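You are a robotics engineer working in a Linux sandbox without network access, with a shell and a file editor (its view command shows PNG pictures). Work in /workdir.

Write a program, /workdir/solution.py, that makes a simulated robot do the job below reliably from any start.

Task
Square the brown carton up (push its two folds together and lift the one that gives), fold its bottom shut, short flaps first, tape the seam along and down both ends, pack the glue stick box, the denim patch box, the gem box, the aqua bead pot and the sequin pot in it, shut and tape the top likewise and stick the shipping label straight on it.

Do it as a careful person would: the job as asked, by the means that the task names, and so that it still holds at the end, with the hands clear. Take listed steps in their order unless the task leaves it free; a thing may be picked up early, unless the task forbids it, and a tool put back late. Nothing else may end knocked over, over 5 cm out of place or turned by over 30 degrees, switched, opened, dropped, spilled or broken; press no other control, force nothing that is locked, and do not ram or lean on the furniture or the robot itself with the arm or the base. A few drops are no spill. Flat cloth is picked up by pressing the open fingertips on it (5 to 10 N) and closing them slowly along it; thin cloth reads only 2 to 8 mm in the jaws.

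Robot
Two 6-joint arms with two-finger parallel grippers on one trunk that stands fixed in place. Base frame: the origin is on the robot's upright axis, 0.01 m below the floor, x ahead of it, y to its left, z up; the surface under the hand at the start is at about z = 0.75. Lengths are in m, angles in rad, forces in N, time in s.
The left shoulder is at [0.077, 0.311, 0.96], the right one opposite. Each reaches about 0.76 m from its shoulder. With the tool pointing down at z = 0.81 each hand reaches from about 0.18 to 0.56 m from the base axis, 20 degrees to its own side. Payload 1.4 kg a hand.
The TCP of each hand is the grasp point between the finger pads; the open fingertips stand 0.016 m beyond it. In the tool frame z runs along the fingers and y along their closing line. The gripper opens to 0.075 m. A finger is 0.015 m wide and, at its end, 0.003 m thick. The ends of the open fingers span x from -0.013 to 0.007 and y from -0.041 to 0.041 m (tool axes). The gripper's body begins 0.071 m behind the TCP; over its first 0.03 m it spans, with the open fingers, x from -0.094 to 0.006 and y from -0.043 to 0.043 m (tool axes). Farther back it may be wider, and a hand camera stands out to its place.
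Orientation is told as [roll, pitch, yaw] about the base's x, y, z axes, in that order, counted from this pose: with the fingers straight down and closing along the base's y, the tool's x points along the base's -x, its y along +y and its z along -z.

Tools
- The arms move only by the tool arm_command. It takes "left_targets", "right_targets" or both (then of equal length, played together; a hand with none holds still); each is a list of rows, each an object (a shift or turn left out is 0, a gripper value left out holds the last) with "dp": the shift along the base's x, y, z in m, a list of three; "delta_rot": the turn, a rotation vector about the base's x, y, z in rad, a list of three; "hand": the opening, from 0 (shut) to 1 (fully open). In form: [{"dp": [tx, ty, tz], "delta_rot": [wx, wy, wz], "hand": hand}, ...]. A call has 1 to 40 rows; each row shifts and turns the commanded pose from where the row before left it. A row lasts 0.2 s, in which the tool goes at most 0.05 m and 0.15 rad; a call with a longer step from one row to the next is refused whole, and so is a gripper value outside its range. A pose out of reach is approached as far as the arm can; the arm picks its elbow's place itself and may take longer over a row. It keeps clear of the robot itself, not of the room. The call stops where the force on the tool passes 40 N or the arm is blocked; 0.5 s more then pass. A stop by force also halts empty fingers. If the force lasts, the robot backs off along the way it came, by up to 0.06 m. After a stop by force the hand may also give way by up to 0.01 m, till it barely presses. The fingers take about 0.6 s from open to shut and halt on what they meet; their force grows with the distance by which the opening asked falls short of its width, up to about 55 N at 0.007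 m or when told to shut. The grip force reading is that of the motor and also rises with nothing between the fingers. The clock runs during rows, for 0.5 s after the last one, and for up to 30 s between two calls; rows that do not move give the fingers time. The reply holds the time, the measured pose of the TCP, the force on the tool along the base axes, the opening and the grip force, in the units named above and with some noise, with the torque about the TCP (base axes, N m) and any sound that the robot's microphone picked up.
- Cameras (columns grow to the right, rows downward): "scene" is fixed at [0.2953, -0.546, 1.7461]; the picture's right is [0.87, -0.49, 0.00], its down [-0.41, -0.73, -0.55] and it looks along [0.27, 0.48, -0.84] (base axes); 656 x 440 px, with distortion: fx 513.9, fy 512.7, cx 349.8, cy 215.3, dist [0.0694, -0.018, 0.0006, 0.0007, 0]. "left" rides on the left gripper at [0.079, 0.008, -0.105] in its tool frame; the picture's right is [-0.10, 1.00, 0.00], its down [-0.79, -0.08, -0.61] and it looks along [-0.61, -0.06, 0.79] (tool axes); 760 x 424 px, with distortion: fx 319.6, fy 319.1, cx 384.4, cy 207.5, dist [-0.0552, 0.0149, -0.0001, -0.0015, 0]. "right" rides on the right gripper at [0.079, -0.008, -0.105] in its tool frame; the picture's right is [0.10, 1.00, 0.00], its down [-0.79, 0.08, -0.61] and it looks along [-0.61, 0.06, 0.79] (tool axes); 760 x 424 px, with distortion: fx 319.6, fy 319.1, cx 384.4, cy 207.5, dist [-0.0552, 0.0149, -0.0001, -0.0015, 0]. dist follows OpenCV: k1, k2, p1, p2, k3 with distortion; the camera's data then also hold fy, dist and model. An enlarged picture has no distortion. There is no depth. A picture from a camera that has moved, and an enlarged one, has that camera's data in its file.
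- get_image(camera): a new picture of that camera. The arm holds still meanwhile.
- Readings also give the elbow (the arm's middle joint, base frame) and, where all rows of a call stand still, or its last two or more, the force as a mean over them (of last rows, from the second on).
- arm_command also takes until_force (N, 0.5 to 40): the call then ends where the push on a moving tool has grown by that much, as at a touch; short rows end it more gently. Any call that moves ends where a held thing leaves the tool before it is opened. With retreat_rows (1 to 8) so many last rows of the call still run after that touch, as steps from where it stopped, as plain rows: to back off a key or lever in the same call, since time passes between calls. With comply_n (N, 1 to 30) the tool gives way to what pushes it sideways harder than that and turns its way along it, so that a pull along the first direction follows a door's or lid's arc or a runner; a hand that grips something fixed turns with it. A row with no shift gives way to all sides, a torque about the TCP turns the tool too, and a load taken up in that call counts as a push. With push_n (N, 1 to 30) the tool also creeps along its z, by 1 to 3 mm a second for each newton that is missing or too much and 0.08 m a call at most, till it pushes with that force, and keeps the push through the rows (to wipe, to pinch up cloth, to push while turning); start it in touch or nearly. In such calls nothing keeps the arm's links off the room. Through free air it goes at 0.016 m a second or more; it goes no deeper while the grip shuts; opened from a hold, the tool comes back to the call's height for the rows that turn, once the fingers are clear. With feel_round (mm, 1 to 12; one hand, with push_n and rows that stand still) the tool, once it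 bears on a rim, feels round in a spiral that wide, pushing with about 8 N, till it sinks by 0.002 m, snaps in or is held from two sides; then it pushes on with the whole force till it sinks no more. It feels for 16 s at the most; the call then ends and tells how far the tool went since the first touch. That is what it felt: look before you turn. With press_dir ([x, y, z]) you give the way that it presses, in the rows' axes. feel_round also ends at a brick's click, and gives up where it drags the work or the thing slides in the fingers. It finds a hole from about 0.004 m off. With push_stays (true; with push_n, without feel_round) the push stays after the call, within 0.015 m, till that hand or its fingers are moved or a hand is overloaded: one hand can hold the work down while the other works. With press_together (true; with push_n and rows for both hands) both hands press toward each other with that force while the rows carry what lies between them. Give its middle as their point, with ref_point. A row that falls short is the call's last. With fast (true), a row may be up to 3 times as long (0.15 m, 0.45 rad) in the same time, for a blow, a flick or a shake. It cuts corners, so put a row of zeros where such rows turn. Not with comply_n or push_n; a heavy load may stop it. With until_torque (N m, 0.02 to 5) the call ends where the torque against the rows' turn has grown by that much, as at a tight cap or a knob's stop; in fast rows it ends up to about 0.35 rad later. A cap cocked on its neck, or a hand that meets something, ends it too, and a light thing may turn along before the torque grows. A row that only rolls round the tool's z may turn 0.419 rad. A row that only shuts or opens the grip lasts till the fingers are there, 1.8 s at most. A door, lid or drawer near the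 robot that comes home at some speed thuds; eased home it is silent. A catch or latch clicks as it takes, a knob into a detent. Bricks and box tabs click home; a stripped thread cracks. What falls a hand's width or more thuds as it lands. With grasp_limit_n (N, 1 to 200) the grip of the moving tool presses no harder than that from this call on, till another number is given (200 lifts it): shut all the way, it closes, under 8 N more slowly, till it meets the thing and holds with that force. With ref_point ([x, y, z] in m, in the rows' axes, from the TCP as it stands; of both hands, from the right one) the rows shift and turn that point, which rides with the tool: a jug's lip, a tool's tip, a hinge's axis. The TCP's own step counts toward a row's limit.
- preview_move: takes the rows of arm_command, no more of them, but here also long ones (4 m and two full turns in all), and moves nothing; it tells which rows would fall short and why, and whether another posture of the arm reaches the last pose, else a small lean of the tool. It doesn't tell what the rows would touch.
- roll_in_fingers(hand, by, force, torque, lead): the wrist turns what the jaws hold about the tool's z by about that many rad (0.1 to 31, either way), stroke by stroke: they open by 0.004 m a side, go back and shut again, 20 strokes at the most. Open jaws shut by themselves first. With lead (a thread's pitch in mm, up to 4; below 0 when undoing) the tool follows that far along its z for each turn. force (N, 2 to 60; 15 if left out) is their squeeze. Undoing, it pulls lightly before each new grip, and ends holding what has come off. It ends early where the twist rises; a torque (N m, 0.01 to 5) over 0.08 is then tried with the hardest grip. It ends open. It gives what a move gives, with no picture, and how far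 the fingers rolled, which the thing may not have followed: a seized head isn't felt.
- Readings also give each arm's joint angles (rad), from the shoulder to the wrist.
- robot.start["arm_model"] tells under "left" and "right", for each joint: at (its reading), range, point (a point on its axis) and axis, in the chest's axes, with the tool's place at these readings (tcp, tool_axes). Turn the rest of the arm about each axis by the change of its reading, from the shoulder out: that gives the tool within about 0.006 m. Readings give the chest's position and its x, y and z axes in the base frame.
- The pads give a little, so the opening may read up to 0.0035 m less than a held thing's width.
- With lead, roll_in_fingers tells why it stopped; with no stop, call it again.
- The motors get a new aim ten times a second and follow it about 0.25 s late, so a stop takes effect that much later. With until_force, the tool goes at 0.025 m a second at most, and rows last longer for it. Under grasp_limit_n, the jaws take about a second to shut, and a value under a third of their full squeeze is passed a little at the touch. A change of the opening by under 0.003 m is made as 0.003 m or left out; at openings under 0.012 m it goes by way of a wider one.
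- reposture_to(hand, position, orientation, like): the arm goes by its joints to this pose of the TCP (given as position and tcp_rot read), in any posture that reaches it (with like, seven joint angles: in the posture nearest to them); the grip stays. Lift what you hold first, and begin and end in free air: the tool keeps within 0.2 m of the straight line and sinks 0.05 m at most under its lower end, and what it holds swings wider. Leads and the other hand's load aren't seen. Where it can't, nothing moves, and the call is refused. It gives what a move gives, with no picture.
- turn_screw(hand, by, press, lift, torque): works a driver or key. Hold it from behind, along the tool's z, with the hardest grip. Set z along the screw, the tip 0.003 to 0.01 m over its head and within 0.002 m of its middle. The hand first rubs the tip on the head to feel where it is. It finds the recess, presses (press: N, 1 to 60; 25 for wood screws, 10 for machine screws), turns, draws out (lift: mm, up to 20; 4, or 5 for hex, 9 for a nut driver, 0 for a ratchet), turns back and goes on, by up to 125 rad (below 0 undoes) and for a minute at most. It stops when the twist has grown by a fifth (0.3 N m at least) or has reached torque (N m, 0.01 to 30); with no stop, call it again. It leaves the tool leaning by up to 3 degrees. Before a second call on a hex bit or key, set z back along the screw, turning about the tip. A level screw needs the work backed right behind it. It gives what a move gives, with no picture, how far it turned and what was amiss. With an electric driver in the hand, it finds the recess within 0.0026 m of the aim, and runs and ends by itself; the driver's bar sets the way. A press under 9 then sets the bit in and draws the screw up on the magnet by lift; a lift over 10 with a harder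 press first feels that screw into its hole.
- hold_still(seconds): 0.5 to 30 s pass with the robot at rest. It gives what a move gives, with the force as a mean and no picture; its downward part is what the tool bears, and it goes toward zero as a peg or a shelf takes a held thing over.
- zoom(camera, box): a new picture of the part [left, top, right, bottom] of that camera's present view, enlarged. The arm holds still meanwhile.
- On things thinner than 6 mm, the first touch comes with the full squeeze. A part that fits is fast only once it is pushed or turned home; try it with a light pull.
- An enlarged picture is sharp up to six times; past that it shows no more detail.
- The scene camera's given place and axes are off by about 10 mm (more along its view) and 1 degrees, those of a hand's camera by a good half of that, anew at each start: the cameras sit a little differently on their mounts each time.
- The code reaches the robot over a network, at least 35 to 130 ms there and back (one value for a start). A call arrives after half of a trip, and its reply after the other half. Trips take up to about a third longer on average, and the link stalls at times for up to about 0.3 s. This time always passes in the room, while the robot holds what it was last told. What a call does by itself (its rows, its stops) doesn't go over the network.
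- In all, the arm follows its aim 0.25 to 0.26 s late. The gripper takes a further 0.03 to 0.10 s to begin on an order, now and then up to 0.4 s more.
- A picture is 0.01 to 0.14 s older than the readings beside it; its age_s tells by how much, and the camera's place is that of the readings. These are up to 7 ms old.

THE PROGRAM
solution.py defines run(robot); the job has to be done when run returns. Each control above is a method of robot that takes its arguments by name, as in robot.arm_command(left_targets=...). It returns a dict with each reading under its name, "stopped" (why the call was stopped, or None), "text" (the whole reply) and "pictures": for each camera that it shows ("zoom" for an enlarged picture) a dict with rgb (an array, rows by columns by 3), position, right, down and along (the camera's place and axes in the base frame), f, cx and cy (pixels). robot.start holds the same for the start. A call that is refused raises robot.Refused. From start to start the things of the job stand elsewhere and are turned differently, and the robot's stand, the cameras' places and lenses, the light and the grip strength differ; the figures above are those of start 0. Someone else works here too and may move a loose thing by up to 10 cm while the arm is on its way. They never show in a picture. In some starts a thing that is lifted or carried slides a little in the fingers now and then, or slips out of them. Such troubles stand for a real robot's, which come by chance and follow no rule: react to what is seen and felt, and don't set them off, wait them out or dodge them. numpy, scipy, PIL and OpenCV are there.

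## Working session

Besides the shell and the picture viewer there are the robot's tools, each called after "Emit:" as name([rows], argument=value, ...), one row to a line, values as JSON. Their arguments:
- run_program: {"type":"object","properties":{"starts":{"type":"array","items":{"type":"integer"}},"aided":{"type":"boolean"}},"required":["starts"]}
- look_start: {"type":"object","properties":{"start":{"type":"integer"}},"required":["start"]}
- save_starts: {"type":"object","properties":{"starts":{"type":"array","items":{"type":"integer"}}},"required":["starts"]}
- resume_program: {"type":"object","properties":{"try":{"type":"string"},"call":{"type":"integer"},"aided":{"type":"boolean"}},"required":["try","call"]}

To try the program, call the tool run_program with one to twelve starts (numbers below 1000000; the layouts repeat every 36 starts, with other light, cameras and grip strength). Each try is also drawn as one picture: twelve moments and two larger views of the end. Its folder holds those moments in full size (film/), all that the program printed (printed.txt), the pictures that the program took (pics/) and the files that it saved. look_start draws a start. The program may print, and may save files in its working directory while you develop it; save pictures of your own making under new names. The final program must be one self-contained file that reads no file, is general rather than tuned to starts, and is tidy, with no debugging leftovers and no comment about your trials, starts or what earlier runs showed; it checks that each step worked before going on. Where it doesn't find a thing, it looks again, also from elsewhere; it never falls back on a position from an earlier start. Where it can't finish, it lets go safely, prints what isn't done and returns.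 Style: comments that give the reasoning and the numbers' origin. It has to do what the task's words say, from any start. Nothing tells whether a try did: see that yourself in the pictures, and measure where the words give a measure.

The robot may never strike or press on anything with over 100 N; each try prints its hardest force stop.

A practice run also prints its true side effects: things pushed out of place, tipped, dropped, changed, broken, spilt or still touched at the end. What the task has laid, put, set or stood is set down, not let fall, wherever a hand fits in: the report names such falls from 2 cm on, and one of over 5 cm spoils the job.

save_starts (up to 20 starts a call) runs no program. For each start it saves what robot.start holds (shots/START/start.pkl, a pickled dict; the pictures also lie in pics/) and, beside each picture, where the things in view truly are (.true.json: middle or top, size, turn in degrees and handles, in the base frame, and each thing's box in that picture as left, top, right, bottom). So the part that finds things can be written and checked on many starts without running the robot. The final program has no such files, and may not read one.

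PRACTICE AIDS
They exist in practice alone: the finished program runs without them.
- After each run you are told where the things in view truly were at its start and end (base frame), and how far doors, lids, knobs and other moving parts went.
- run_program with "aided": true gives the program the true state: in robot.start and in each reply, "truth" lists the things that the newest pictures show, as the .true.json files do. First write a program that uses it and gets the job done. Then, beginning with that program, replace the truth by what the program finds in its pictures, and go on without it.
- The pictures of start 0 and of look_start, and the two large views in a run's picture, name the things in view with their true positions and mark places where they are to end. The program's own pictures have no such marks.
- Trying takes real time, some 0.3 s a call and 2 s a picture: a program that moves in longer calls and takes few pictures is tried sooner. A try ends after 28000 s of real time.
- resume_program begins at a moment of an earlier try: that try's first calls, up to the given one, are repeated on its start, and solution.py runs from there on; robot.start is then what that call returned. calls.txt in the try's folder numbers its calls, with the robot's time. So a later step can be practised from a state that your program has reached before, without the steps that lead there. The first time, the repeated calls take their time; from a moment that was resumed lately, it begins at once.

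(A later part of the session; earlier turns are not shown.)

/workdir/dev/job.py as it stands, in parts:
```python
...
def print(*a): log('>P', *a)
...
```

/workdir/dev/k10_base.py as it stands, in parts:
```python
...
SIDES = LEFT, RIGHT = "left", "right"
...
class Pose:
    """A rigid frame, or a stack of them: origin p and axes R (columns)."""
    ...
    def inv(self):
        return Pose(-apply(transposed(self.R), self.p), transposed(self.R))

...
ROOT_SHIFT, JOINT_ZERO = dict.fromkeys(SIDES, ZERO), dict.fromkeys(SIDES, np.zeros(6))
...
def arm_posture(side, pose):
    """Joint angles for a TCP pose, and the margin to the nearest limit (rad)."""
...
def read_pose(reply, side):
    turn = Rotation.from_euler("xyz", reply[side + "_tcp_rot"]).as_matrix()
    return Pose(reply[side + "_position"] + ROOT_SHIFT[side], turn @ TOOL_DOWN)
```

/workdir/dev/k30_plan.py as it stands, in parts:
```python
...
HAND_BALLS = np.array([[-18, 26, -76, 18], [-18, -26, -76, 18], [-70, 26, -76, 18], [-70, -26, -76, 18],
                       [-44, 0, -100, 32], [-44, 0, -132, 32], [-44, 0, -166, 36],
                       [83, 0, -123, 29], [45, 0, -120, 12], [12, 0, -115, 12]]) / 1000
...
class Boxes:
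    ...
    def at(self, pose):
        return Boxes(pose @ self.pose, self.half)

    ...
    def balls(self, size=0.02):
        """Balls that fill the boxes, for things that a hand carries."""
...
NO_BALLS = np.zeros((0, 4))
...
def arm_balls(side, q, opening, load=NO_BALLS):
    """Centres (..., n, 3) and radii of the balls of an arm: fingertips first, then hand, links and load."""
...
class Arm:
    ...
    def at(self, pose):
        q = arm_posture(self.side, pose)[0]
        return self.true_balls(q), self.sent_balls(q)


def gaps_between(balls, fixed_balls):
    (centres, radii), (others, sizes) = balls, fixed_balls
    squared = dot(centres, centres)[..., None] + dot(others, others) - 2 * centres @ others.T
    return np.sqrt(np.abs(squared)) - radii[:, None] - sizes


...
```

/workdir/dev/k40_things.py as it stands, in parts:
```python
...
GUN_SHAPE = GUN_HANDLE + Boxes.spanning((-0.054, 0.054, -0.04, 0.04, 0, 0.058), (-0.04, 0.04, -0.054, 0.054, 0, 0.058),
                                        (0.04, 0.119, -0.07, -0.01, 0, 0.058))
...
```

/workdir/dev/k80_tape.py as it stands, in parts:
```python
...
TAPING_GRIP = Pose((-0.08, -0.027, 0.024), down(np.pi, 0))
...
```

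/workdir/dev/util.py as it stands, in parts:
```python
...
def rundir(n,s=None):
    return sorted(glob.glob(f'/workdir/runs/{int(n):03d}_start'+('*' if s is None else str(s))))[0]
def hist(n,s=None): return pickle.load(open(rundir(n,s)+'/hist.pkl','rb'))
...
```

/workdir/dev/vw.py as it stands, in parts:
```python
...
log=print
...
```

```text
truly, at the start (base frame, m): glue stick box middle [0.579, 0.428, 0.758], turned -81.0 degrees; brown carton inside top [0.465, 0.145, 0.827], turned -84.0 degrees; denim patch box middle [0.5, 0.415, 0.757], turned -81.0 degrees; gem box middle [0.419, 0.402, 0.759], turned -81.0 degrees; aqua bead pot middle [0.335, 0.433, 0.765], turned -81.0 degrees; sequin pot middle [0.35, 0.344, 0.765], turned -81.0 degrees; shipping label middle [0.746, -0.138, 0.813], turned -92.0 degrees; brown carton back bottom flap middle [0.436, -0.029, 0.75], turned to 0.0 degrees (shut 90.0, open 0.0); brown carton right bottom flap middle [0.443, -0.064, 0.743], turned to -0.0 degrees (shut 90.0, open 0.0); brown carton front bottom flap middle [0.416, 0.139, 0.74], turned to 0.0 degrees (shut 90.0, open 0.0); brown carton left bottom flap middle [0.416, 0.175, 0.747], turned to 0.0 degrees (shut 90.0, open 0.0); brown carton back wall middle [0.529, -0.019, 0.75], turned to 178.0 degrees (shut 90.0, open 0.0); brown carton right wall middle [0.533, -0.054, 0.743], turned to 2.0 degrees (shut 90.0, open 0.0); brown carton left wall middle [0.506, 0.185, 0.747], turned to 2.0 degrees (shut 90.0, open 0.0); order board middle [0.461, 0.408, 0.742], turned -81.0 degrees; brown carton back top flap middle [0.622, -0.008, 0.75], turned to 0.0 degrees (shut 90.0, open 0.0)
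truly, at the end (base frame, m): brown carton middle [0.408, 0.043, 0.74], turned -73.0 degrees; glue stick box middle [0.579, 0.428, 0.758], turned -81.0 degrees; denim patch box middle [0.5, 0.415, 0.757], turned -81.0 degrees; gem box middle [0.419, 0.402, 0.759], turned -81.0 degrees; aqua bead pot middle [0.335, 0.433, 0.765], turned -81.0 degrees; sequin pot middle [0.35, 0.344, 0.765], turned -81.0 degrees; shipping label middle [0.746, -0.138, 0.813], turned -92.0 degrees; brown carton back bottom flap middle [0.315, 0.027, 0.913], turned to 0.0 degrees (shut 90.0, open 0.0); brown carton left wall middle [0.371, 0.165, 0.827], turned to 94.0 degrees (shut 90.0, open 0.0); brown carton left bottom flap middle [0.285, 0.138, 0.827], turned to 0.8 degrees (shut 90.0, open 0.0); brown carton back wall middle [0.404, 0.054, 0.913], turned to 86.0 degrees (shut 90.0, open 0.0); brown carton right bottom flap middle [0.356, -0.094, 0.827], turned to 0.0 degrees (shut 90.0, open 0.0); brown carton left top flap middle [0.457, 0.19, 0.827], turned to 1.2 degrees (shut 90.0, open 0.0); brown carton back top flap middle [0.494, 0.082, 0.913], turned to 0.2 degrees (shut 90.0, open 0.0); brown carton right wall middle [0.442, -0.068, 0.827], turned to 94.0 degrees (shut 90.0, open 0.0); brown carton right top flap middle [0.528, -0.042, 0.827], turned to 0.0 degrees (shut 90.0, open 0.0)
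truly, parts that move: brown carton back bottom flap turns from 90 (shut) to 0 (open) degrees: 0 at the start, 0 to 0 on the way, 0 at the end; brown carton right bottom flap turns from 90 (shut) to 0 (open) degrees: -0 at the start, -0 to -0 on the way, 0 at the end; brown carton front bottom flap turns from 90 (shut) to 0 (open) degrees: 0 at the start, -0.8 to 0.6 on the way, 0.6 at the end; brown carton left bottom flap turns from 90 (shut) to 0 (open) degrees: 0 at the start, 0 to 1.1 on the way, 0.8 at the end; brown carton back wall turns from 90 (shut) to 0 (open) degrees: 178 at the start, 45 to 178 on the way, 86 at the end; brown carton right wall turns from 90 (shut) to 0 (open) degrees: 2 at the start, 2 to 135 on the way, 94 at the end; brown carton left wall turns from 90 (shut) to 0 (open) degrees: 2 at the start, 2 to 135 on the way, 94 at the end; brown carton back top flap turns from 90 (shut) to 0 (open) degrees: 0 at the start, 0 to 0.5 on the way, 0.2 at the end

start 30: the program ran to its end; ended at 366 s after 181 calls; force stops 0; side effects: none; picture: runs/068_start30/film.png
truly, at the start (base frame, m): brown carton middle [0.351, -0.066, 0.743], turned -59.0 degrees; glue stick box middle [0.5, 0.222, 0.761], turned -91.0 degrees; brown carton inside top [0.313, -0.089, 0.829], turned -59.0 degrees; denim patch box middle [0.42, 0.223, 0.76], turned -91.0 degrees; gem box middle [0.338, 0.223, 0.762], turned -91.0 degrees; aqua bead pot middle [0.26, 0.269, 0.768], turned -91.0 degrees; sequin pot middle [0.26, 0.179, 0.768], turned -91.0 degrees; shipping label middle [0.551, -0.37, 0.816], turned -102.0 degrees; red tape gun middle [0.334, -0.448, 0.77], turned -5.0 degrees; order board middle [0.38, 0.223, 0.745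], turned -91.0 degrees; brown carton right bottom flap middle [0.379, -0.288, 0.746], turned to -0.0 degrees (shut 90.0, open 0.0); brown carton back bottom flap middle [0.358, -0.26, 0.752], turned to 0.0 degrees (shut 90.0, open 0.0); brown carton left top flap middle [0.411, 0.01, 0.75], turned to 0.0 degrees (shut 90.0, open 0.0); brown carton left wall middle [0.333, -0.036, 0.75], turned to 2.0 degrees (shut 90.0, open 0.0); brown carton front top flap middle [0.432, -0.018, 0.743], turned to 0.0 degrees (shut 90.0, open 0.0); brown carton back wall middle [0.438, -0.212, 0.752], turned to 178.0 degrees (shut 90.0, open 0.0)
truly, at the end (base frame, m): brown carton middle [0.389, -0.085, 0.743], turned -76.0 degrees; glue stick box middle [0.499, 0.224, 0.761], turned -90.0 degrees; denim patch box middle [0.419, 0.225, 0.76], turned -90.0 degrees; gem box middle [0.337, 0.225, 0.762], turned -90.0 degrees; aqua bead pot middle [0.259, 0.27, 0.768], turned -90.0 degrees; sequin pot middle [0.259, 0.18, 0.768], turned -90.0 degrees; shipping label middle [0.551, -0.37, 0.816], turned -102.0 degrees; brown carton back bottom flap middle [0.303, -0.13, 0.915], turned to 0.4 degrees (shut 90.0, open 0.0); brown carton left bottom flap middle [0.275, 0.0, 0.829], turned to 0.0 degrees (shut 90.0, open 0.0); brown carton left wall middle [0.362, 0.022, 0.829], turned to 82.2 degrees (shut 90.0, open 0.0); brown carton right bottom flap middle [0.334, -0.236, 0.828], turned to -0.0 degrees (shut 90.0, open 0.0); brown carton back wall middle [0.394, -0.107, 0.915], turned to 97.8 degrees (shut 90.0, open 0.0); brown carton left top flap middle [0.449, 0.043, 0.829], turned to 0.7 degrees (shut 90.0, open 0.0); brown carton right wall middle [0.421, -0.215, 0.829],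 turned to 82.2 degrees (shut 90.0, open 0.0); brown carton back top flap middle [0.486, -0.085, 0.915], turned to 0.1 degrees (shut 90.0, open 0.0); order board middle [0.379, 0.225, 0.745], turned -90.0 degrees
truly, parts that move: brown carton right bottom flap turns from 90 (shut) to 0 (open) degrees: -0 at the start, -0 to -0 on the way, -0 at the end; brown carton back bottom flap turns from 90 (shut) to 0 (open) degrees: 0 at the start, 0 to 0.4 on the way, 0.4 at the end; brown carton left top flap turns from 90 (shut) to 0 (open) degrees: 0 at the start, 0 to 0.7 on the way, 0.7 at the end; brown carton left wall turns from 90 (shut) to 0 (open) degrees: 2 at the start, 2 to 134.9 on the way, 82.2 at the end; brown carton front top flap turns from 90 (shut) to 0 (open) degrees: 0 at the start, 0 to 0 on the way, 0 at the end; brown carton back wall turns from 90 (shut) to 0 (open) degrees: 178 at the start, 45.1 to 178 on the way, 97.8 at the end; brown carton front bottom flap turns from 90 (shut) to 0 (open) degrees: 0 at the start, 0 to 0 on the way, 0 at the end; brown carton left bottom flap turns from 90 (shut) to 0 (open) degrees: 0 at the start, 0 to 0 on the way, 0 at the end

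start 31: the program ran to its end; ended at 333 s after 155 calls; force stops 0; side effects: none; picture: runs/068_start31/film.png
truly, at the start (base frame, m): brown carton middle [0.514, 0.099, 0.746], turned -104.0 degrees; glue stick box middle [0.44, 0.28, 0.764], turned 179.0 degrees; brown carton inside top [0.471, 0.11, 0.832], turned -104.0 degrees; denim patch box middle [0.441, 0.36, 0.763], turned 179.0 degrees; gem box middle [0.443, 0.442, 0.765], turned 179.0 degrees; aqua bead pot middle [0.489, 0.519, 0.771], turned 179.0 degrees; sequin pot middle [0.399, 0.521, 0.771], turned 179.0 degrees; shipping label middle [0.724, -0.162, 0.819], turned -88.0 degrees; brown carton back bottom flap middle [0.381, -0.042, 0.755], turned to 0.0 degrees (shut 90.0, open 0.0); brown carton right bottom flap middle [0.376, -0.077, 0.749], turned to -0.0 degrees (shut 90.0, open 0.0); order board middle [0.442, 0.4, 0.748], turned 179.0 degrees; brown carton front bottom flap middle [0.423, 0.123, 0.746], turned to 0.0 degrees (shut 90.0, open 0.0); brown carton left bottom flap middle [0.436, 0.156, 0.752], turned to 0.0 degrees (shut 90.0, open 0.0); brown carton back wall middle [0.472, -0.065, 0.755], turned to 178.0 degrees (shut 90.0, open 0.0); brown carton right wall middle [0.463, -0.1, 0.749], turned to 2.0 degrees (shut 90.0, open 0.0); brown carton left wall middle [0.523, 0.133, 0.752], turned to 2.0 degrees (shut 90.0, open 0.0)
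truly, at the end (base frame, m): brown carton middle [0.486, -0.023, 0.746], turned -104.0 degrees; glue stick box middle [0.44, 0.28, 0.764], turned 179.0 degrees; denim patch box middle [0.441, 0.36, 0.763], turned 179.0 degrees; gem box middle [0.443, 0.442, 0.765], turned 179.0 degrees; aqua bead pot middle [0.489, 0.519, 0.771], turned 179.0 degrees; sequin pot middle [0.399, 0.521, 0.771], turned 179.0 degrees; shipping label middle [0.724, -0.162, 0.819], turned -88.0 degrees; brown carton left bottom flap middle [0.425, 0.101, 0.831], turned to 0.0 degrees (shut 90.0, open 0.0); brown carton back bottom flap middle [0.387, -0.033, 0.916], turned to 0.0 degrees (shut 90.0, open 0.0); brown carton back wall middle [0.478, -0.056, 0.916], turned to 101.6 degrees (shut 90.0, open 0.0); brown carton right bottom flap middle [0.365, -0.136, 0.83], turned to -0.0 degrees (shut 90.0, open 0.0); brown carton left wall middle [0.512, 0.079, 0.831], turned to 78.4 degrees (shut 90.0, open 0.0); brown carton right wall middle [0.452, -0.158, 0.83], turned to 78.4 degrees (shut 90.0, open 0.0); brown carton back top flap middle [0.569, -0.079, 0.916], turned to 0.0 degrees (shut 90.0, open 0.0); brown carton right top flap middle [0.539, -0.18, 0.83], turned to -0.0 degrees (shut 90.0, open 0.0); brown carton left top flap middle [0.599, 0.056, 0.831], turned to 0.0 degrees (shut 90.0, open 0.0)
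truly, parts that move: brown carton back bottom flap turns from 90 (shut) to 0 (open) degrees: 0 at the start, 0 to 0 on the way, 0 at the end; brown carton right bottom flap turns from 90 (shut) to 0 (open) degrees: -0 at the start, -0 to -0 on the way, -0 at the end; brown carton front bottom flap turns from 90 (shut) to 0 (open) degrees: 0 at the start, 0 to 0 on the way, -0 at the end; brown carton left bottom flap turns from 90 (shut) to 0 (open) degrees: 0 at the start, 0 to 0 on the way, 0 at the end; brown carton back wall turns from 90 (shut) to 0 (open) degrees: 178 at the start, 47.9 to 178 on the way, 101.6 at the end; brown carton right wall turns from 90 (shut) to 0 (open) degrees: 2 at the start, 2 to 132.1 on the way, 78.4 at the end; brown carton left wall turns from 90 (shut) to 0 (open) degrees: 2 at the start, 2 to 132.1 on the way, 78.4 at the end; brown carton left top flap turns from 90 (shut) to 0 (open) degrees: 0 at the start, 0 to 0 on the way, 0 at the end

start 32: the program ran to its end; ended at 328 s after 155 calls; force stops 0; side effects: none; picture: runs/068_start32/film.png
truly, at the start (base frame, m): brown carton middle [0.506, 0.097, 0.751], turned -71.0 degrees; glue stick box middle [0.652, 0.385, 0.77], turned -79.0 degrees; brown carton inside top [0.464, 0.083, 0.838], turned -71.0 degrees; denim patch box middle [0.573, 0.37, 0.769], turned -79.0 degrees; gem box middle [0.493, 0.355, 0.771], turned -79.0 degrees; aqua bead pot middle [0.408, 0.385, 0.777], turned -79.0 degrees; sequin pot middle [0.424, 0.297, 0.777], turned -79.0 degrees; shipping label middle [0.753, -0.201, 0.825], turned -99.0 degrees; brown carton front bottom flap middle [0.417, 0.067, 0.751], turned to 0.0 degrees (shut 90.0, open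 0.0); brown carton left bottom flap middle [0.409, 0.102, 0.758], turned to 0.0 degrees (shut 90.0, open 0.0); brown carton back bottom flap middle [0.472, -0.094, 0.761], turned to 0.0 degrees (shut 90.0, open 0.0); brown carton right bottom flap middle [0.487, -0.126, 0.754], turned to -0.0 degrees (shut 90.0, open 0.0); brown carton left wall middle [0.495, 0.131, 0.758], turned to 2.0 degrees (shut 90.0, open 0.0); brown carton back wall middle [0.561, -0.063, 0.761], turned to 178.0 degrees (shut 90.0, open 0.0); brown carton right wall middle [0.572, -0.097, 0.754], turned to 2.0 degrees (shut 90.0, open 0.0); brown carton left top flap middle [0.58, 0.16, 0.758], turned to 0.0 degrees (shut 90.0, open 0.0)
truly, at the end (base frame, m): brown carton middle [0.399, 0.064, 0.751], turned -73.0 degrees; glue stick box middle [0.652, 0.385, 0.77], turned -79.0 degrees; denim patch box middle [0.573, 0.37, 0.769], turned -79.0 degrees; gem box middle [0.493, 0.355, 0.771], turned -79.0 degrees; aqua bead pot middle [0.408, 0.385, 0.777], turned -79.0 degrees; shipping label middle [0.753, -0.201, 0.825], turned -99.0 degrees; brown carton back bottom flap middle [0.306, 0.049, 0.925], turned to 0.0 degrees (shut 90.0, open 0.0); brown carton left bottom flap middle [0.276, 0.161, 0.838], turned to 0.0 degrees (shut 90.0, open 0.0); brown carton left wall middle [0.362, 0.186, 0.838], turned to 94.0 degrees (shut 90.0, open 0.0); brown carton right bottom flap middle [0.346, -0.073, 0.838], turned to 0.0 degrees (shut 90.0, open 0.0); brown carton back wall middle [0.395, 0.075, 0.925], turned to 86.0 degrees (shut 90.0, open 0.0); brown carton left top flap middle [0.449, 0.212, 0.838], turned to -0.0 degrees (shut 90.0, open 0.0); brown carton right wall middle [0.432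, -0.047, 0.838], turned to 94.0 degrees (shut 90.0, open 0.0); brown carton back top flap middle [0.485, 0.102, 0.924], turned to 0.4 degrees (shut 90.0, open 0.0); brown carton right top flap middle [0.518, -0.022, 0.838], turned to -0.1 degrees (shut 90.0, open 0.0); brown carton front bottom flap middle [0.309, 0.037, 0.751], turned to 0.0 degrees (shut 90.0, open 0.0)
truly, parts that move: brown carton front bottom flap turns from 90 (shut) to 0 (open) degrees: 0 at the start, 0 to 0 on the way, 0 at the end; brown carton left bottom flap turns from 90 (shut) to 0 (open) degrees: 0 at the start, 0 to 0 on the way, 0 at the end; brown carton back bottom flap turns from 90 (shut) to 0 (open) degrees: 0 at the start, 0 to 0 on the way, 0 at the end; brown carton right bottom flap turns from 90 (shut) to 0 (open) degrees: -0 at the start, -0 to -0 on the way, 0 at the end; brown carton left wall turns from 90 (shut) to 0 (open) degrees: 2 at the start, 2 to 135 on the way, 94 at the end; brown carton back wall turns from 90 (shut) to 0 (open) degrees: 178 at the start, 45 to 178 on the way, 86 at the end; brown carton right wall turns from 90 (shut) to 0 (open) degrees: 2 at the start, 2 to 135 on the way, 94 at the end; brown carton left top flap turns from 90 (shut) to 0 (open) degrees: 0 at the start, 0 to 0 on the way, -0 at the end

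start 34: the program ran to its end; ended at 304 s after 154 calls; force stops 0; side effects: none; picture: runs/068_start34/film.png
truly, at the start (base frame, m): brown carton middle [0.528, 0.104, 0.741], turned -111.0 degrees; glue stick box middle [0.614, 0.37, 0.759], turned -87.0 degrees; brown carton inside top [0.487, 0.12, 0.827], turned -111.0 degrees; denim patch box middle [0.535, 0.366, 0.758], turned -87.0 degrees; gem box middle [0.453, 0.362, 0.76], turned -87.0 degrees; aqua bead pot middle [0.372, 0.403, 0.766], turned -87.0 degrees; sequin pot middle [0.377, 0.313, 0.766], turned -87.0 degrees; shipping label middle [0.739, -0.211, 0.814], turned -74.0 degrees; brown carton back bottom flap middle [0.38, -0.021, 0.751], turned to 0.0 degrees (shut 90.0, open 0.0); brown carton right bottom flap middle [0.371, -0.055, 0.744], turned to -0.0 degrees (shut 90.0, open 0.0); brown carton back wall middle [0.467, -0.055, 0.751], turned to 178.0 degrees (shut 90.0, open 0.0); brown carton right wall middle [0.455, -0.088, 0.744], turned to 2.0 degrees (shut 90.0, open 0.0); order board middle [0.495, 0.364, 0.743], turned -87.0 degrees; brown carton left bottom flap middle [0.457, 0.169, 0.748], turned to 0.0 degrees (shut 90.0, open 0.0); brown carton front bottom flap middle [0.441, 0.137, 0.741], turned to 0.0 degrees (shut 90.0, open 0.0); brown carton right top flap middle [0.539, -0.12, 0.744], turned to -0.0 degrees (shut 90.0, open 0.0)
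truly, at the end (base frame, m): brown carton middle [0.485, -0.013, 0.741], turned -93.0 degrees; glue stick box middle [0.614, 0.37, 0.759], turned -87.0 degrees; denim patch box middle [0.535, 0.366, 0.758], turned -87.0 degrees; gem box middle [0.453, 0.362, 0.76], turned -87.0 degrees; aqua bead pot middle [0.372, 0.403, 0.766], turned -87.0 degrees; sequin pot middle [0.377, 0.313, 0.766], turned -87.0 degrees; shipping label middle [0.739, -0.211, 0.814], turned -74.0 degrees; brown carton back bottom flap middle [0.39, -0.031, 0.913], turned to 0.1 degrees (shut 90.0, open 0.0); brown carton left bottom flap middle [0.402, 0.102, 0.827], turned to 0.0 degrees (shut 90.0, open 0.0); brown carton right bottom flap middle [0.388, -0.141, 0.826], turned to -0.0 degrees (shut 90.0, open 0.0); brown carton back wall middle [0.484, -0.036, 0.913], turned to 98.0 degrees (shut 90.0, open 0.0); brown carton left wall middle [0.491, 0.097, 0.827], turned to 82.0 degrees (shut 90.0, open 0.0); brown carton right wall middle [0.478, -0.146, 0.827], turned to 82.0 degrees (shut 90.0, open 0.0); brown carton back top flap middle [0.578, -0.041, 0.913], turned to 0.1 degrees (shut 90.0, open 0.0); brown carton left top flap middle [0.581, 0.092, 0.827], turned to 0.0 degrees (shut 90.0, open 0.0); brown carton right top flap middle [0.568, -0.151, 0.826], turned to -0.0 degrees (shut 90.0, open 0.0)
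truly, parts that move: brown carton back bottom flap turns from 90 (shut) to 0 (open) degrees: 0 at the start, 0 to 0.1 on the way, 0.1 at the end; brown carton right bottom flap turns from 90 (shut) to 0 (open) degrees: -0 at the start, -0 to -0 on the way, -0 at the end; brown carton back wall turns from 90 (shut) to 0 (open) degrees: 178 at the start, 45 to 178 on the way, 98 at the end; brown carton right wall turns from 90 (shut) to 0 (open) degrees: 2 at the start, 2 to 135 on the way, 82 at the end; brown carton left bottom flap turns from 90 (shut) to 0 (open) degrees: 0 at the start, 0 to 0 on the way, 0 at the end; brown carton front bottom flap turns from 90 (shut) to 0 (open) degrees: 0 at the start, 0 to 0 on the way, 0 at the end; brown carton right top flap turns from 90 (shut) to 0 (open) degrees: -0 at the start, -0 to -0 on the way, -0 at the end; brown carton back top flap turns from 90 (shut) to 0 (open) degrees: 0 at the start, 0 to 0.1 on the way, 0.1 at the end

start 17: the program ran to its end; ended at 289 s after 140 calls; force stops 0; side effects: none; picture: runs/068_start17/film.png
truly, at the start (base frame, m): brown carton middle [0.475, 0.101, 0.739], turned -80.0 degrees; glue stick box middle [0.552, 0.352, 0.757], turned -98.0 degrees; brown carton inside top [0.431, 0.093, 0.825], turned -80.0 degrees; denim patch box middle [0.473, 0.363, 0.756], turned -98.0 degrees; gem box middle [0.391, 0.374, 0.758], turned -98.0 degrees; aqua bead pot middle [0.32, 0.43, 0.764], turned -98.0 degrees; sequin pot middle [0.308, 0.341, 0.764], turned -98.0 degrees; shipping label middle [0.672, -0.239, 0.812], turned -84.0 degrees; order board middle [0.433, 0.369, 0.741], turned -98.0 degrees; brown carton front bottom flap middle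 [0.382, 0.084, 0.739], turned to 0.0 degrees (shut 90.0, open 0.0); brown carton left bottom flap middle [0.38, 0.119, 0.746], turned to 0.0 degrees (shut 90.0, open 0.0); brown carton back bottom flap middle [0.413, -0.083, 0.749], turned to 0.0 degrees (shut 90.0, open 0.0); brown carton left wall middle [0.468, 0.135, 0.746], turned to 2.0 degrees (shut 90.0, open 0.0); brown carton back wall middle [0.505, -0.067, 0.749], turned to 178.0 degrees (shut 90.0, open 0.0); brown carton left top flap middle [0.557, 0.151, 0.746], turned to 0.0 degrees (shut 90.0, open 0.0); brown carton front top flap middle [0.567, 0.117, 0.739], turned to 0.0 degrees (shut 90.0, open 0.0)
truly, at the end (base frame, m): brown carton middle [0.484, 0.035, 0.739], turned -84.0 degrees; glue stick box middle [0.552, 0.352, 0.757], turned -98.0 degrees; denim patch box middle [0.473, 0.363, 0.756], turned -98.0 degrees; gem box middle [0.391, 0.374, 0.758], turned -98.0 degrees; aqua bead pot middle [0.32, 0.43, 0.764], turned -98.0 degrees; sequin pot middle [0.308, 0.341, 0.764], turned -98.0 degrees; shipping label middle [0.672, -0.239, 0.812], turned -84.0 degrees; brown carton back bottom flap middle [0.393, 0.003, 0.911], turned to 0.1 degrees (shut 90.0, open 0.0); brown carton left bottom flap middle [0.383, 0.136, 0.825], turned to 0.0 degrees (shut 90.0, open 0.0); brown carton right bottom flap middle [0.408, -0.106, 0.825], turned to 0.1 degrees (shut 90.0, open 0.0); brown carton back wall middle [0.486, 0.013, 0.911], turned to 97.6 degrees (shut 90.0, open 0.0); brown carton left wall middle [0.472, 0.145, 0.825], turned to 82.4 degrees (shut 90.0, open 0.0); brown carton right wall middle [0.498, -0.097, 0.825], turned to 82.4 degrees (shut 90.0, open 0.0); brown carton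 left top flap middle [0.562, 0.154, 0.825], turned to 0.0 degrees (shut 90.0, open 0.0); brown carton back top flap middle [0.58, 0.023, 0.911], turned to 0.1 degrees (shut 90.0, open 0.0); brown carton right top flap middle [0.587, -0.088, 0.825], turned to 0.0 degrees (shut 90.0, open 0.0)
truly, parts that move: brown carton front bottom flap turns from 90 (shut) to 0 (open) degrees: 0 at the start, 0 to 0.4 on the way, 0.3 at the end; brown carton left bottom flap turns from 90 (shut) to 0 (open) degrees: 0 at the start, 0 to 0 on the way, 0 at the end; brown carton back bottom flap turns from 90 (shut) to 0 (open) degrees: 0 at the start, 0 to 0.1 on the way, 0.1 at the end; brown carton left wall turns from 90 (shut) to 0 (open) degrees: 2 at the start, 2 to 134 on the way, 82.4 at the end; brown carton back wall turns from 90 (shut) to 0 (open) degrees: 178 at the start, 46 to 178 on the way, 97.6 at the end; brown carton left top flap turns from 90 (shut) to 0 (open) degrees: 0 at the start, 0 to 0 on the way, 0 at the end; brown carton front top flap turns from 90 (shut) to 0 (open) degrees: 0 at the start, 0 to 0 on the way, 0 at the end; brown carton right bottom flap turns from 90 (shut) to 0 (open) degrees: -0 at the start, -0 to 0.1 on the way, 0.1 at the end
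```

```bash
cd /workdir && for s in 1 7 9 14 19 23 25 30 31 32 34 17; do echo -n "$s: "; G='^>P|^- (push|squ)|moved d' dev/X 68 $s 2 | sed -E 's/.*moved (d\[.*\] r[0-9]+).*/\1/; s/- push the flat carton/P/; s/- square the carton up/S/' | tr '\n' ';'; echo; done; dev/Q 67 21 804 811 | cut -c1-330; dev/Q 67 4 951 966 | cut -c1-330| head -8; python3 - <<'EOF'
exec(open('/workdir/dev/vw.py').read())
for s,n in ((21,808),(4,954),(4,966),(11,352),(30,996)):
    print(s,n,[l[:420] for h in hist(67,s) if h['n']==n for l in h['text'].split('\n') if 'reach' in l])
EOF
```

```text
1: P 2.1;d[12 6 0] r1;S 2.2;d[7 11 -1] r3;
7: d[-3 -8 0] r8;P 1.8;d[12 -1 -1] r0;S 1.6;d[-3 12 -1] r3;
9: P 2.2;d[0 -1 0] r0;S 1.9;d[-1 1 -1] r1;
14: S 1.8;d[2 3 0] r1;
19: P 2.4;d[1 0 0] r0;P 2.4;d[-1 3 1] r0;P 2.4;d[2 -1 0] r3;S 2.0;d[-1 13 0] r1;
23: P 1.7;d[-6 13 0] r1;S 1.7;d[1 5 -1] r6;
25: P 2.2;d[-12 18 0] r8;P 3.0;d[-1 -3 1] r0;S 1.9;d[-5 11 0] r2;
30: d[9 -3 1] r1;d[4 7 -1] r1;
31: P 2.3;d[4 7 0] r0;S 1.9;d[3 3 -2] r0;
32: P 2.5;d[-4 -1 0] r1;S 1.8;d[-4 -1 0] r3;
34: P 1.3;d[2 4 0] r3;S 1.4;d[3 7 -1] r3;
17: S 2.5;d[-2 -7 -1] r4;
#804 | L[.267 .459 1.017] e[-3 -1 -3] F[5 2 3]
#805 | L[.489 -.058 .892] e[-1 3 -3] F[-11 6 1] C[.514, -.06, .788] y-53 bt=90 ft=89 lt=90 rt=90
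#806 | L[.491 -.063 .849] e[0 -1 4] F[0 1 5]
#807 | L[.488 -.065 .853] e[-3 -4 8] F[2 0 21]
#808 | R[.327 .046 1.031] e[7 -14 -2] F[-2 -9 -3] w21.9 !! right: row 12 (row 12: the arm would meet the other arm; short by .006 m and .017 rad)
>P While taping the top: a move was cut short (out of reach).
#809 | L[.491 -.063 .849] e[1 -1 4] F[3 0 -3]
#811 | R[.338 .05 1.078] e[12 3 45] F[-3 -10 -9] w21.9 !! the left forearm leant on something, up to 7 N
#951 | L[.48 -.067 .904] e[-1 -2 -3] F[-12 7 -1] C[.364, -.177, .801] y130 bt=90 ft=90 lt=90 rt=90
#952 | L[.48 -.07 .863] e[-2 -4 5] F[2 1 5] C[.364, -.177, .802] y130 bt=90 ft=90 lt=90 rt=90
#953 | L[.483 -.071 .866] e[1 -5 9] F[-6 3 20]
#954 | R[.313 .039 1.034] e[6 -7 -4] F[-1 -8 -4] w21.9 !! right: row 12 (row 12: the arm would meet the other arm; short by .004 m and .017 rad)
>P While taping the top: a move was cut short (out of reach).
#955 | L[.481 -.07 .861] e[-1 -4 4] F[2 -1 -3] C[.364, -.177, .801] y130 bt=90 ft=90 lt=90 rt=90
#957 | R[.319 .048 1.096] e[7 9 58] F[-1 -7 -4] w21.9
#959 | L[.482 -.072 .864] e[2 0 1] F[0 0 1] w1.0 C[.364, -.176, .802] y130 bt=90 ft=90 lt=90 rt=90
21 808 ['right hand out of reach, approached as far as the arm can: row 12 (row 12: the arm would meet the other arm; short by 0.006 m and 0.017 rad)']
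4 954 ['right hand out of reach, approached as far as the arm can: row 12 (row 12: the arm would meet the other arm; short by 0.004 m and 0.017 rad)']
4 966 ["right hand out of reach, approached as far as the arm can: row 1 (row 1: the arm can't take that pose from this posture; short by 0.0 m and 0.052 rad)"]
11 352 ['left hand out of reach, approached as far as the arm can: row 1 (row 1: the arm would meet the other arm; short by 0.007 m and 0.017 rad)']
30 996 ["right hand out of reach, approached as far as the arm can: row 3 (row 3: the arm would meet the robot's body; short by 0.011 m and 0.035 rad)"]
```

```bash
cd /workdir && sed -n '/^TIP =/,/^class Arm:/p' dev/k30_plan.py | sed -n '/HAND_BALLS/,$p' | grep -v '^$' | head -48; cat > /tmp/t.py <<'EOF'
exec(open('/workdir/dev/vw.py').read())
import re
def gaps(h):
    JOINT_ZERO.update(h['offset']); ROOT_SHIFT.update(h['root'])
    B={}
    for k in SIDES:
        c,r=arm_balls(k,arm_posture(k,Pose(*h['sent'][k]))[0],h[k+'_gripper_width']); B[k]=(c-ROOT_SHIFT[k],r)
    g=gaps_between(B[LEFT],B[RIGHT]); link=np.maximum(B[LEFT][1][:,None],B[RIGHT][1])>HAND_BALLS[:,3].max()
    out=[]
    for m in (link,~link):
        i,j=np.unravel_index(np.where(m,g,9).argmin(),g.shape); out.append((round(1000*g[i,j]),int(i),int(j)))
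    return out
for s,n in ((21,808),(21,871),(21,935),(21,1056),(4,954),(4,1017),(4,1080),(11,352)):
    h=[h for h in hist(67,s) if h['n']==n][0]; print(s,n,gaps(h))
for s in (0,1,7,9,11,22,23,29,30,4,21):
    G=[(gaps(h),h['n']) for h in hist(67,s) if h['call']=='arm_command' and 'reach' not in h['text']]
    print(s,'OK min link',sorted((g[0],n) for g,n in G)[0],'hand',sorted((g[1],n) for g,n in G)[0])
EOF
python3 /tmp/t.py
```

```text
HAND_BALLS = np.array([[-18, 26, -76, 18], [-18, -26, -76, 18], [-70, 26, -76, 18], [-70, -26, -76, 18],
                       [-44, 0, -100, 32], [-44, 0, -132, 32], [-44, 0, -166, 36],
                       [83, 0, -123, 29], [45, 0, -120, 12], [12, 0, -115, 12]]) / 1000
LINK_BALLS = [np.array([[0, 0, 140, 50], [0, 0, 205, 50], [0, 0, 264, 62]]) / 1000,
              np.array([[-45, 0, 60, 42], [-32, 0, 115, 40], [-19, 0, 170, 40], [-9, 0, 212, 42]]) / 1000,
              np.array([[0, 0, 0, 48], [-35, 0, 38, 32], [-62, 0, 74, 44]]) / 1000]
AT_TIP = 6  # so many of the first balls make up the fingertips
class Boxes:
    """Oriented boxes: a stack of poses with their half sizes."""
    def __init__(self, pose=Pose(np.zeros((0, 3))), half=np.zeros((0, 3))):
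        self.pose = Pose(np.reshape(pose.p, (-1, 3)), np.reshape(pose.R, (-1, 3, 3)))
        self.half = np.reshape(half, (-1, 3))
    @classmethod
    def spanning(cls, *ranges):
        """From (x0, x1, y0, y1, z0, z1) for each box."""
        ranges = np.reshape(ranges, (-1, 3, 2))
        return cls(Pose(ranges.mean(-1)), np.ptp(ranges, axis=-1) / 2)
    def __add__(self, other):
        pose = Pose(np.vstack([self.pose.p, other.pose.p]), np.vstack([self.pose.R, other.pose.R]))
        return Boxes(pose, np.vstack([self.half, other.half]))
    def __getitem__(self, index):
        return Boxes(self.pose[index], self.half[index])
    def at(self, pose):
        return Boxes(pose @ self.pose, self.half)
    def distance(self, points):
        flat = np.reshape(points, (-1, 3)).T
        nearest = np.full(flat.shape[1], 1.0)
        for centre, turn, half in zip(self.pose.p, self.pose.R, self.half):
            out = np.abs(turn.T @ flat - (centre @ turn)[:, None]) - half[:, None]
            nearest = np.minimum(nearest, np.sqrt((np.maximum(out, 0) ** 2).sum(0)) + np.minimum(out.max(0), 0))
        return nearest.reshape(np.shape(points)[:-1])
    def hide(self, eye, points):
        """Which points lie behind one of the boxes, taken as thin sheets."""
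        near, far = self.pose.inv() @ eye, self.pose.inv() @ points[..., None, :]
        share = near[:, 2:] / (near[:, 2:] - far[..., 2:])
        return ((np.abs(share - 0.5) < 0.5) & (np.abs(near + share * (far - near)) < self.half)).all(-1).any(-1)
    def corners(self):
        return self.pose[:, None] @ (self.half[:, None] * vec(*grid(*[(-1, 1)] * 3)))
    def balls(self, size=0.02):
        """Balls that fill the boxes, for things that a hand carries."""
        found = []
        for pose, half in zip(self.pose, self.half):
            radius = np.clip(half.min(), 0.005, size)
            inner = np.maximum(half - radius, 0)
            points = vec(*grid(*[np.linspace(-h, h, int(np.ceil(h / size - 0.2)) + 1) for h in inner]))
            found.append(np.c_[pose @ (points - points.mean(0)), np.full(len(points), radius)])
        return np.vstack(found)
HOPELESS = 40.0  # score of a stroke that is out of reach or would collide
21 808 [(20, 37, 0), (190, 31, 31)]
21 871 [(24, 37, 0), (192, 31, 31)]
21 935 [(25, 37, 0), (193, 31, 31)]
21 1056 [(24, 37, 0), (192, 31, 31)]
4 954 [(26, 37, 0), (181, 31, 31)]
4 1017 [(27, 37, 0), (183, 31, 31)]
4 1080 [(27, 37, 0), (182, 31, 31)]
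11 352 [(4, 36, 24), (-22, 28, 1)]
0 OK min link ((-4, 36, 31), 884) hand ((-2, 23, 4), 902)
1 OK min link ((29, 36, 24), 875) hand ((-10, 31, 31), 179)
7 OK min link ((-2, 36, 26), 797) hand ((-24, 27, 13), 797)
9 OK min link ((-6, 36, 31), 1099) hand ((-10, 28, 8), 1109)
11 OK min link ((-1, 36, 31), 274) hand ((-28, 28, 0), 406)
22 OK min link ((23, 36, 24), 661) hand ((-9, 21, 0), 661)
23 OK min link ((11, 36, 24), 987) hand ((-19, 23, 2), 988)
29 OK min link ((22, 41, 22), 850) hand ((-16, 23, 2), 754)
30 OK min link ((-4, 36, 31), 975) hand ((-23, 31, 21), 107)
4 OK min link ((27, 38, 0), 1148) hand ((-2, 23, 0), 845)
21 OK min link ((23, 36, 31), 664) hand ((-1, 23, 2), 671)
```

```bash
cd /workdir && cat > /tmp/t.py <<'EOF'
exec(open('/workdir/dev/vw.py').read())
import re
G=GUN_SHAPE.at(TAPING_GRIP.inv()).balls()
def gaps(h):
    JOINT_ZERO.update(h['offset']); ROOT_SHIFT.update(h['root']); out=[]
    for P in ({k:Pose(*h['sent'][k]) for k in SIDES},{k:read_pose(h,k) for k in SIDES}):
        B={}
        for k in SIDES:
            c,r=arm_balls(k,arm_posture(k,P[k])[0],h[k+'_gripper_width'],G if k==RIGHT else NO_BALLS); B[k]=(c-ROOT_SHIFT[k],r)
        g=gaps_between(B[LEFT],B[RIGHT]); out+=[round(1000*g[:,:-len(G)].min()),round(1000*g[:,-len(G):].min())]
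    return out
for s,n in ((21,808),(21,871),(4,954),(4,1017)):
    h=[h for h in hist(67,s) if h['n']==n][0]; print(s,n,gaps(h))
for s in (0,1,7,9,11,22,23,29,30,4,21):
    R=[(gaps(h),h['n']) for h in hist(67,s) if h['call']=='arm_command' and 'reach' not in h['text'] and 0.02<h['right_gripper_width']<0.024]
    print(s,'OK',min(R,key=lambda r:r[0][0]),min(R,key=lambda r:r[0][1]), re.findall(r'tape the seam ([\d.]+)',open(rundir(67,s)+'/log.txt').read()))
EOF
python3 /tmp/t.py; grep -n "^def arm_balls" -A16 dev/k30_plan.py
```

```text
21 808 [20, 14, 48, 10]
21 871 [24, 17, 48, 13]
4 954 [26, 22, 57, 25]
4 1017 [27, 24, 56, 27]
0 OK ([46, 50, 70, 39], 403) ([93, 16, 57, 38], 399) ['0.5']
1 OK ([38, -1, 63, 11], 970) ([94, -16, 28, 12], 550) ['2.4', '2.3']
7 OK ([17, 4, 43, 29], 891) ([24, -13, 49, 21], 892) ['2.4', '2.1']
9 OK ([21, -25, 44, 11], 1295) ([21, -25, 44, 11], 1295) ['2.2', '4.7']
11 OK ([20, -12, 46, 31], 989) ([20, -12, 46, 31], 989) ['2.2', '1.4']
22 OK ([27, 24, 58, 18], 360) ([101, -6, 58, 20], 793) ['1.9', '2.5']
23 OK ([20, 7, 56, 22], 1088) ([85, -10, 46, 18], 1087) ['1.8', '1.0']
29 OK ([22, -19, 47, 10], 850) ([22, -19, 47, 10], 850) ['1.2', '1.6', '1.7']
30 OK ([25, 6, 36, 32], 391) ([29, -14, 46, 17], 392) ['4.0', '3.0', '3.0', '3.0', '3.0', '3.1', '3.0', '2.8']
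4 OK ([27, 2, 34, 0], 1148) ([109, 1, 63, 30], 1142) ['0.6', '2.6', '3.1', '3.2', '2.5', '2.3']
21 OK ([26, -15, 50, 11], 379) ([29, -21, 49, 13], 378) ['0.7', '2.5', '2.6', '2.6', '2.7', '2.8']
78:def arm_balls(side, q, opening, load=NO_BALLS):
79-    """Centres (..., n, 3) and radii of the balls of an arm: fingertips first, then hand, links and load."""
80-    frames = link_frames(side, q[..., None, :])
81-    fingers = np.repeat(FINGER_BALLS + (0, opening / 2, 0, 0), 2, 0)
82-    fingers[1::2, 1] *= -1
83-    parts = list(zip([frames[3]] + frames[2::-1] + [frames[3]],
84-                     [np.vstack([fingers, HAND_BALLS])] + LINK_BALLS[::-1] + [load]))
85-    return (np.concatenate([frame @ balls[:, :3] for frame, balls in parts], -2),
86-            np.concatenate([balls[:, 3] for _, balls in parts]))
87-
88-
89-class Arm:
90-    """An arm with its jaws at an `opening`, carrying the balls `load` and exerting `efforts`."""
91-
92-    def __init__(self, side, opening, load, efforts):
93-        self.side, self.opening, self.load = side, opening, load
94-        self.efforts = [(force, point) for force, point in efforts if force.any()]
```

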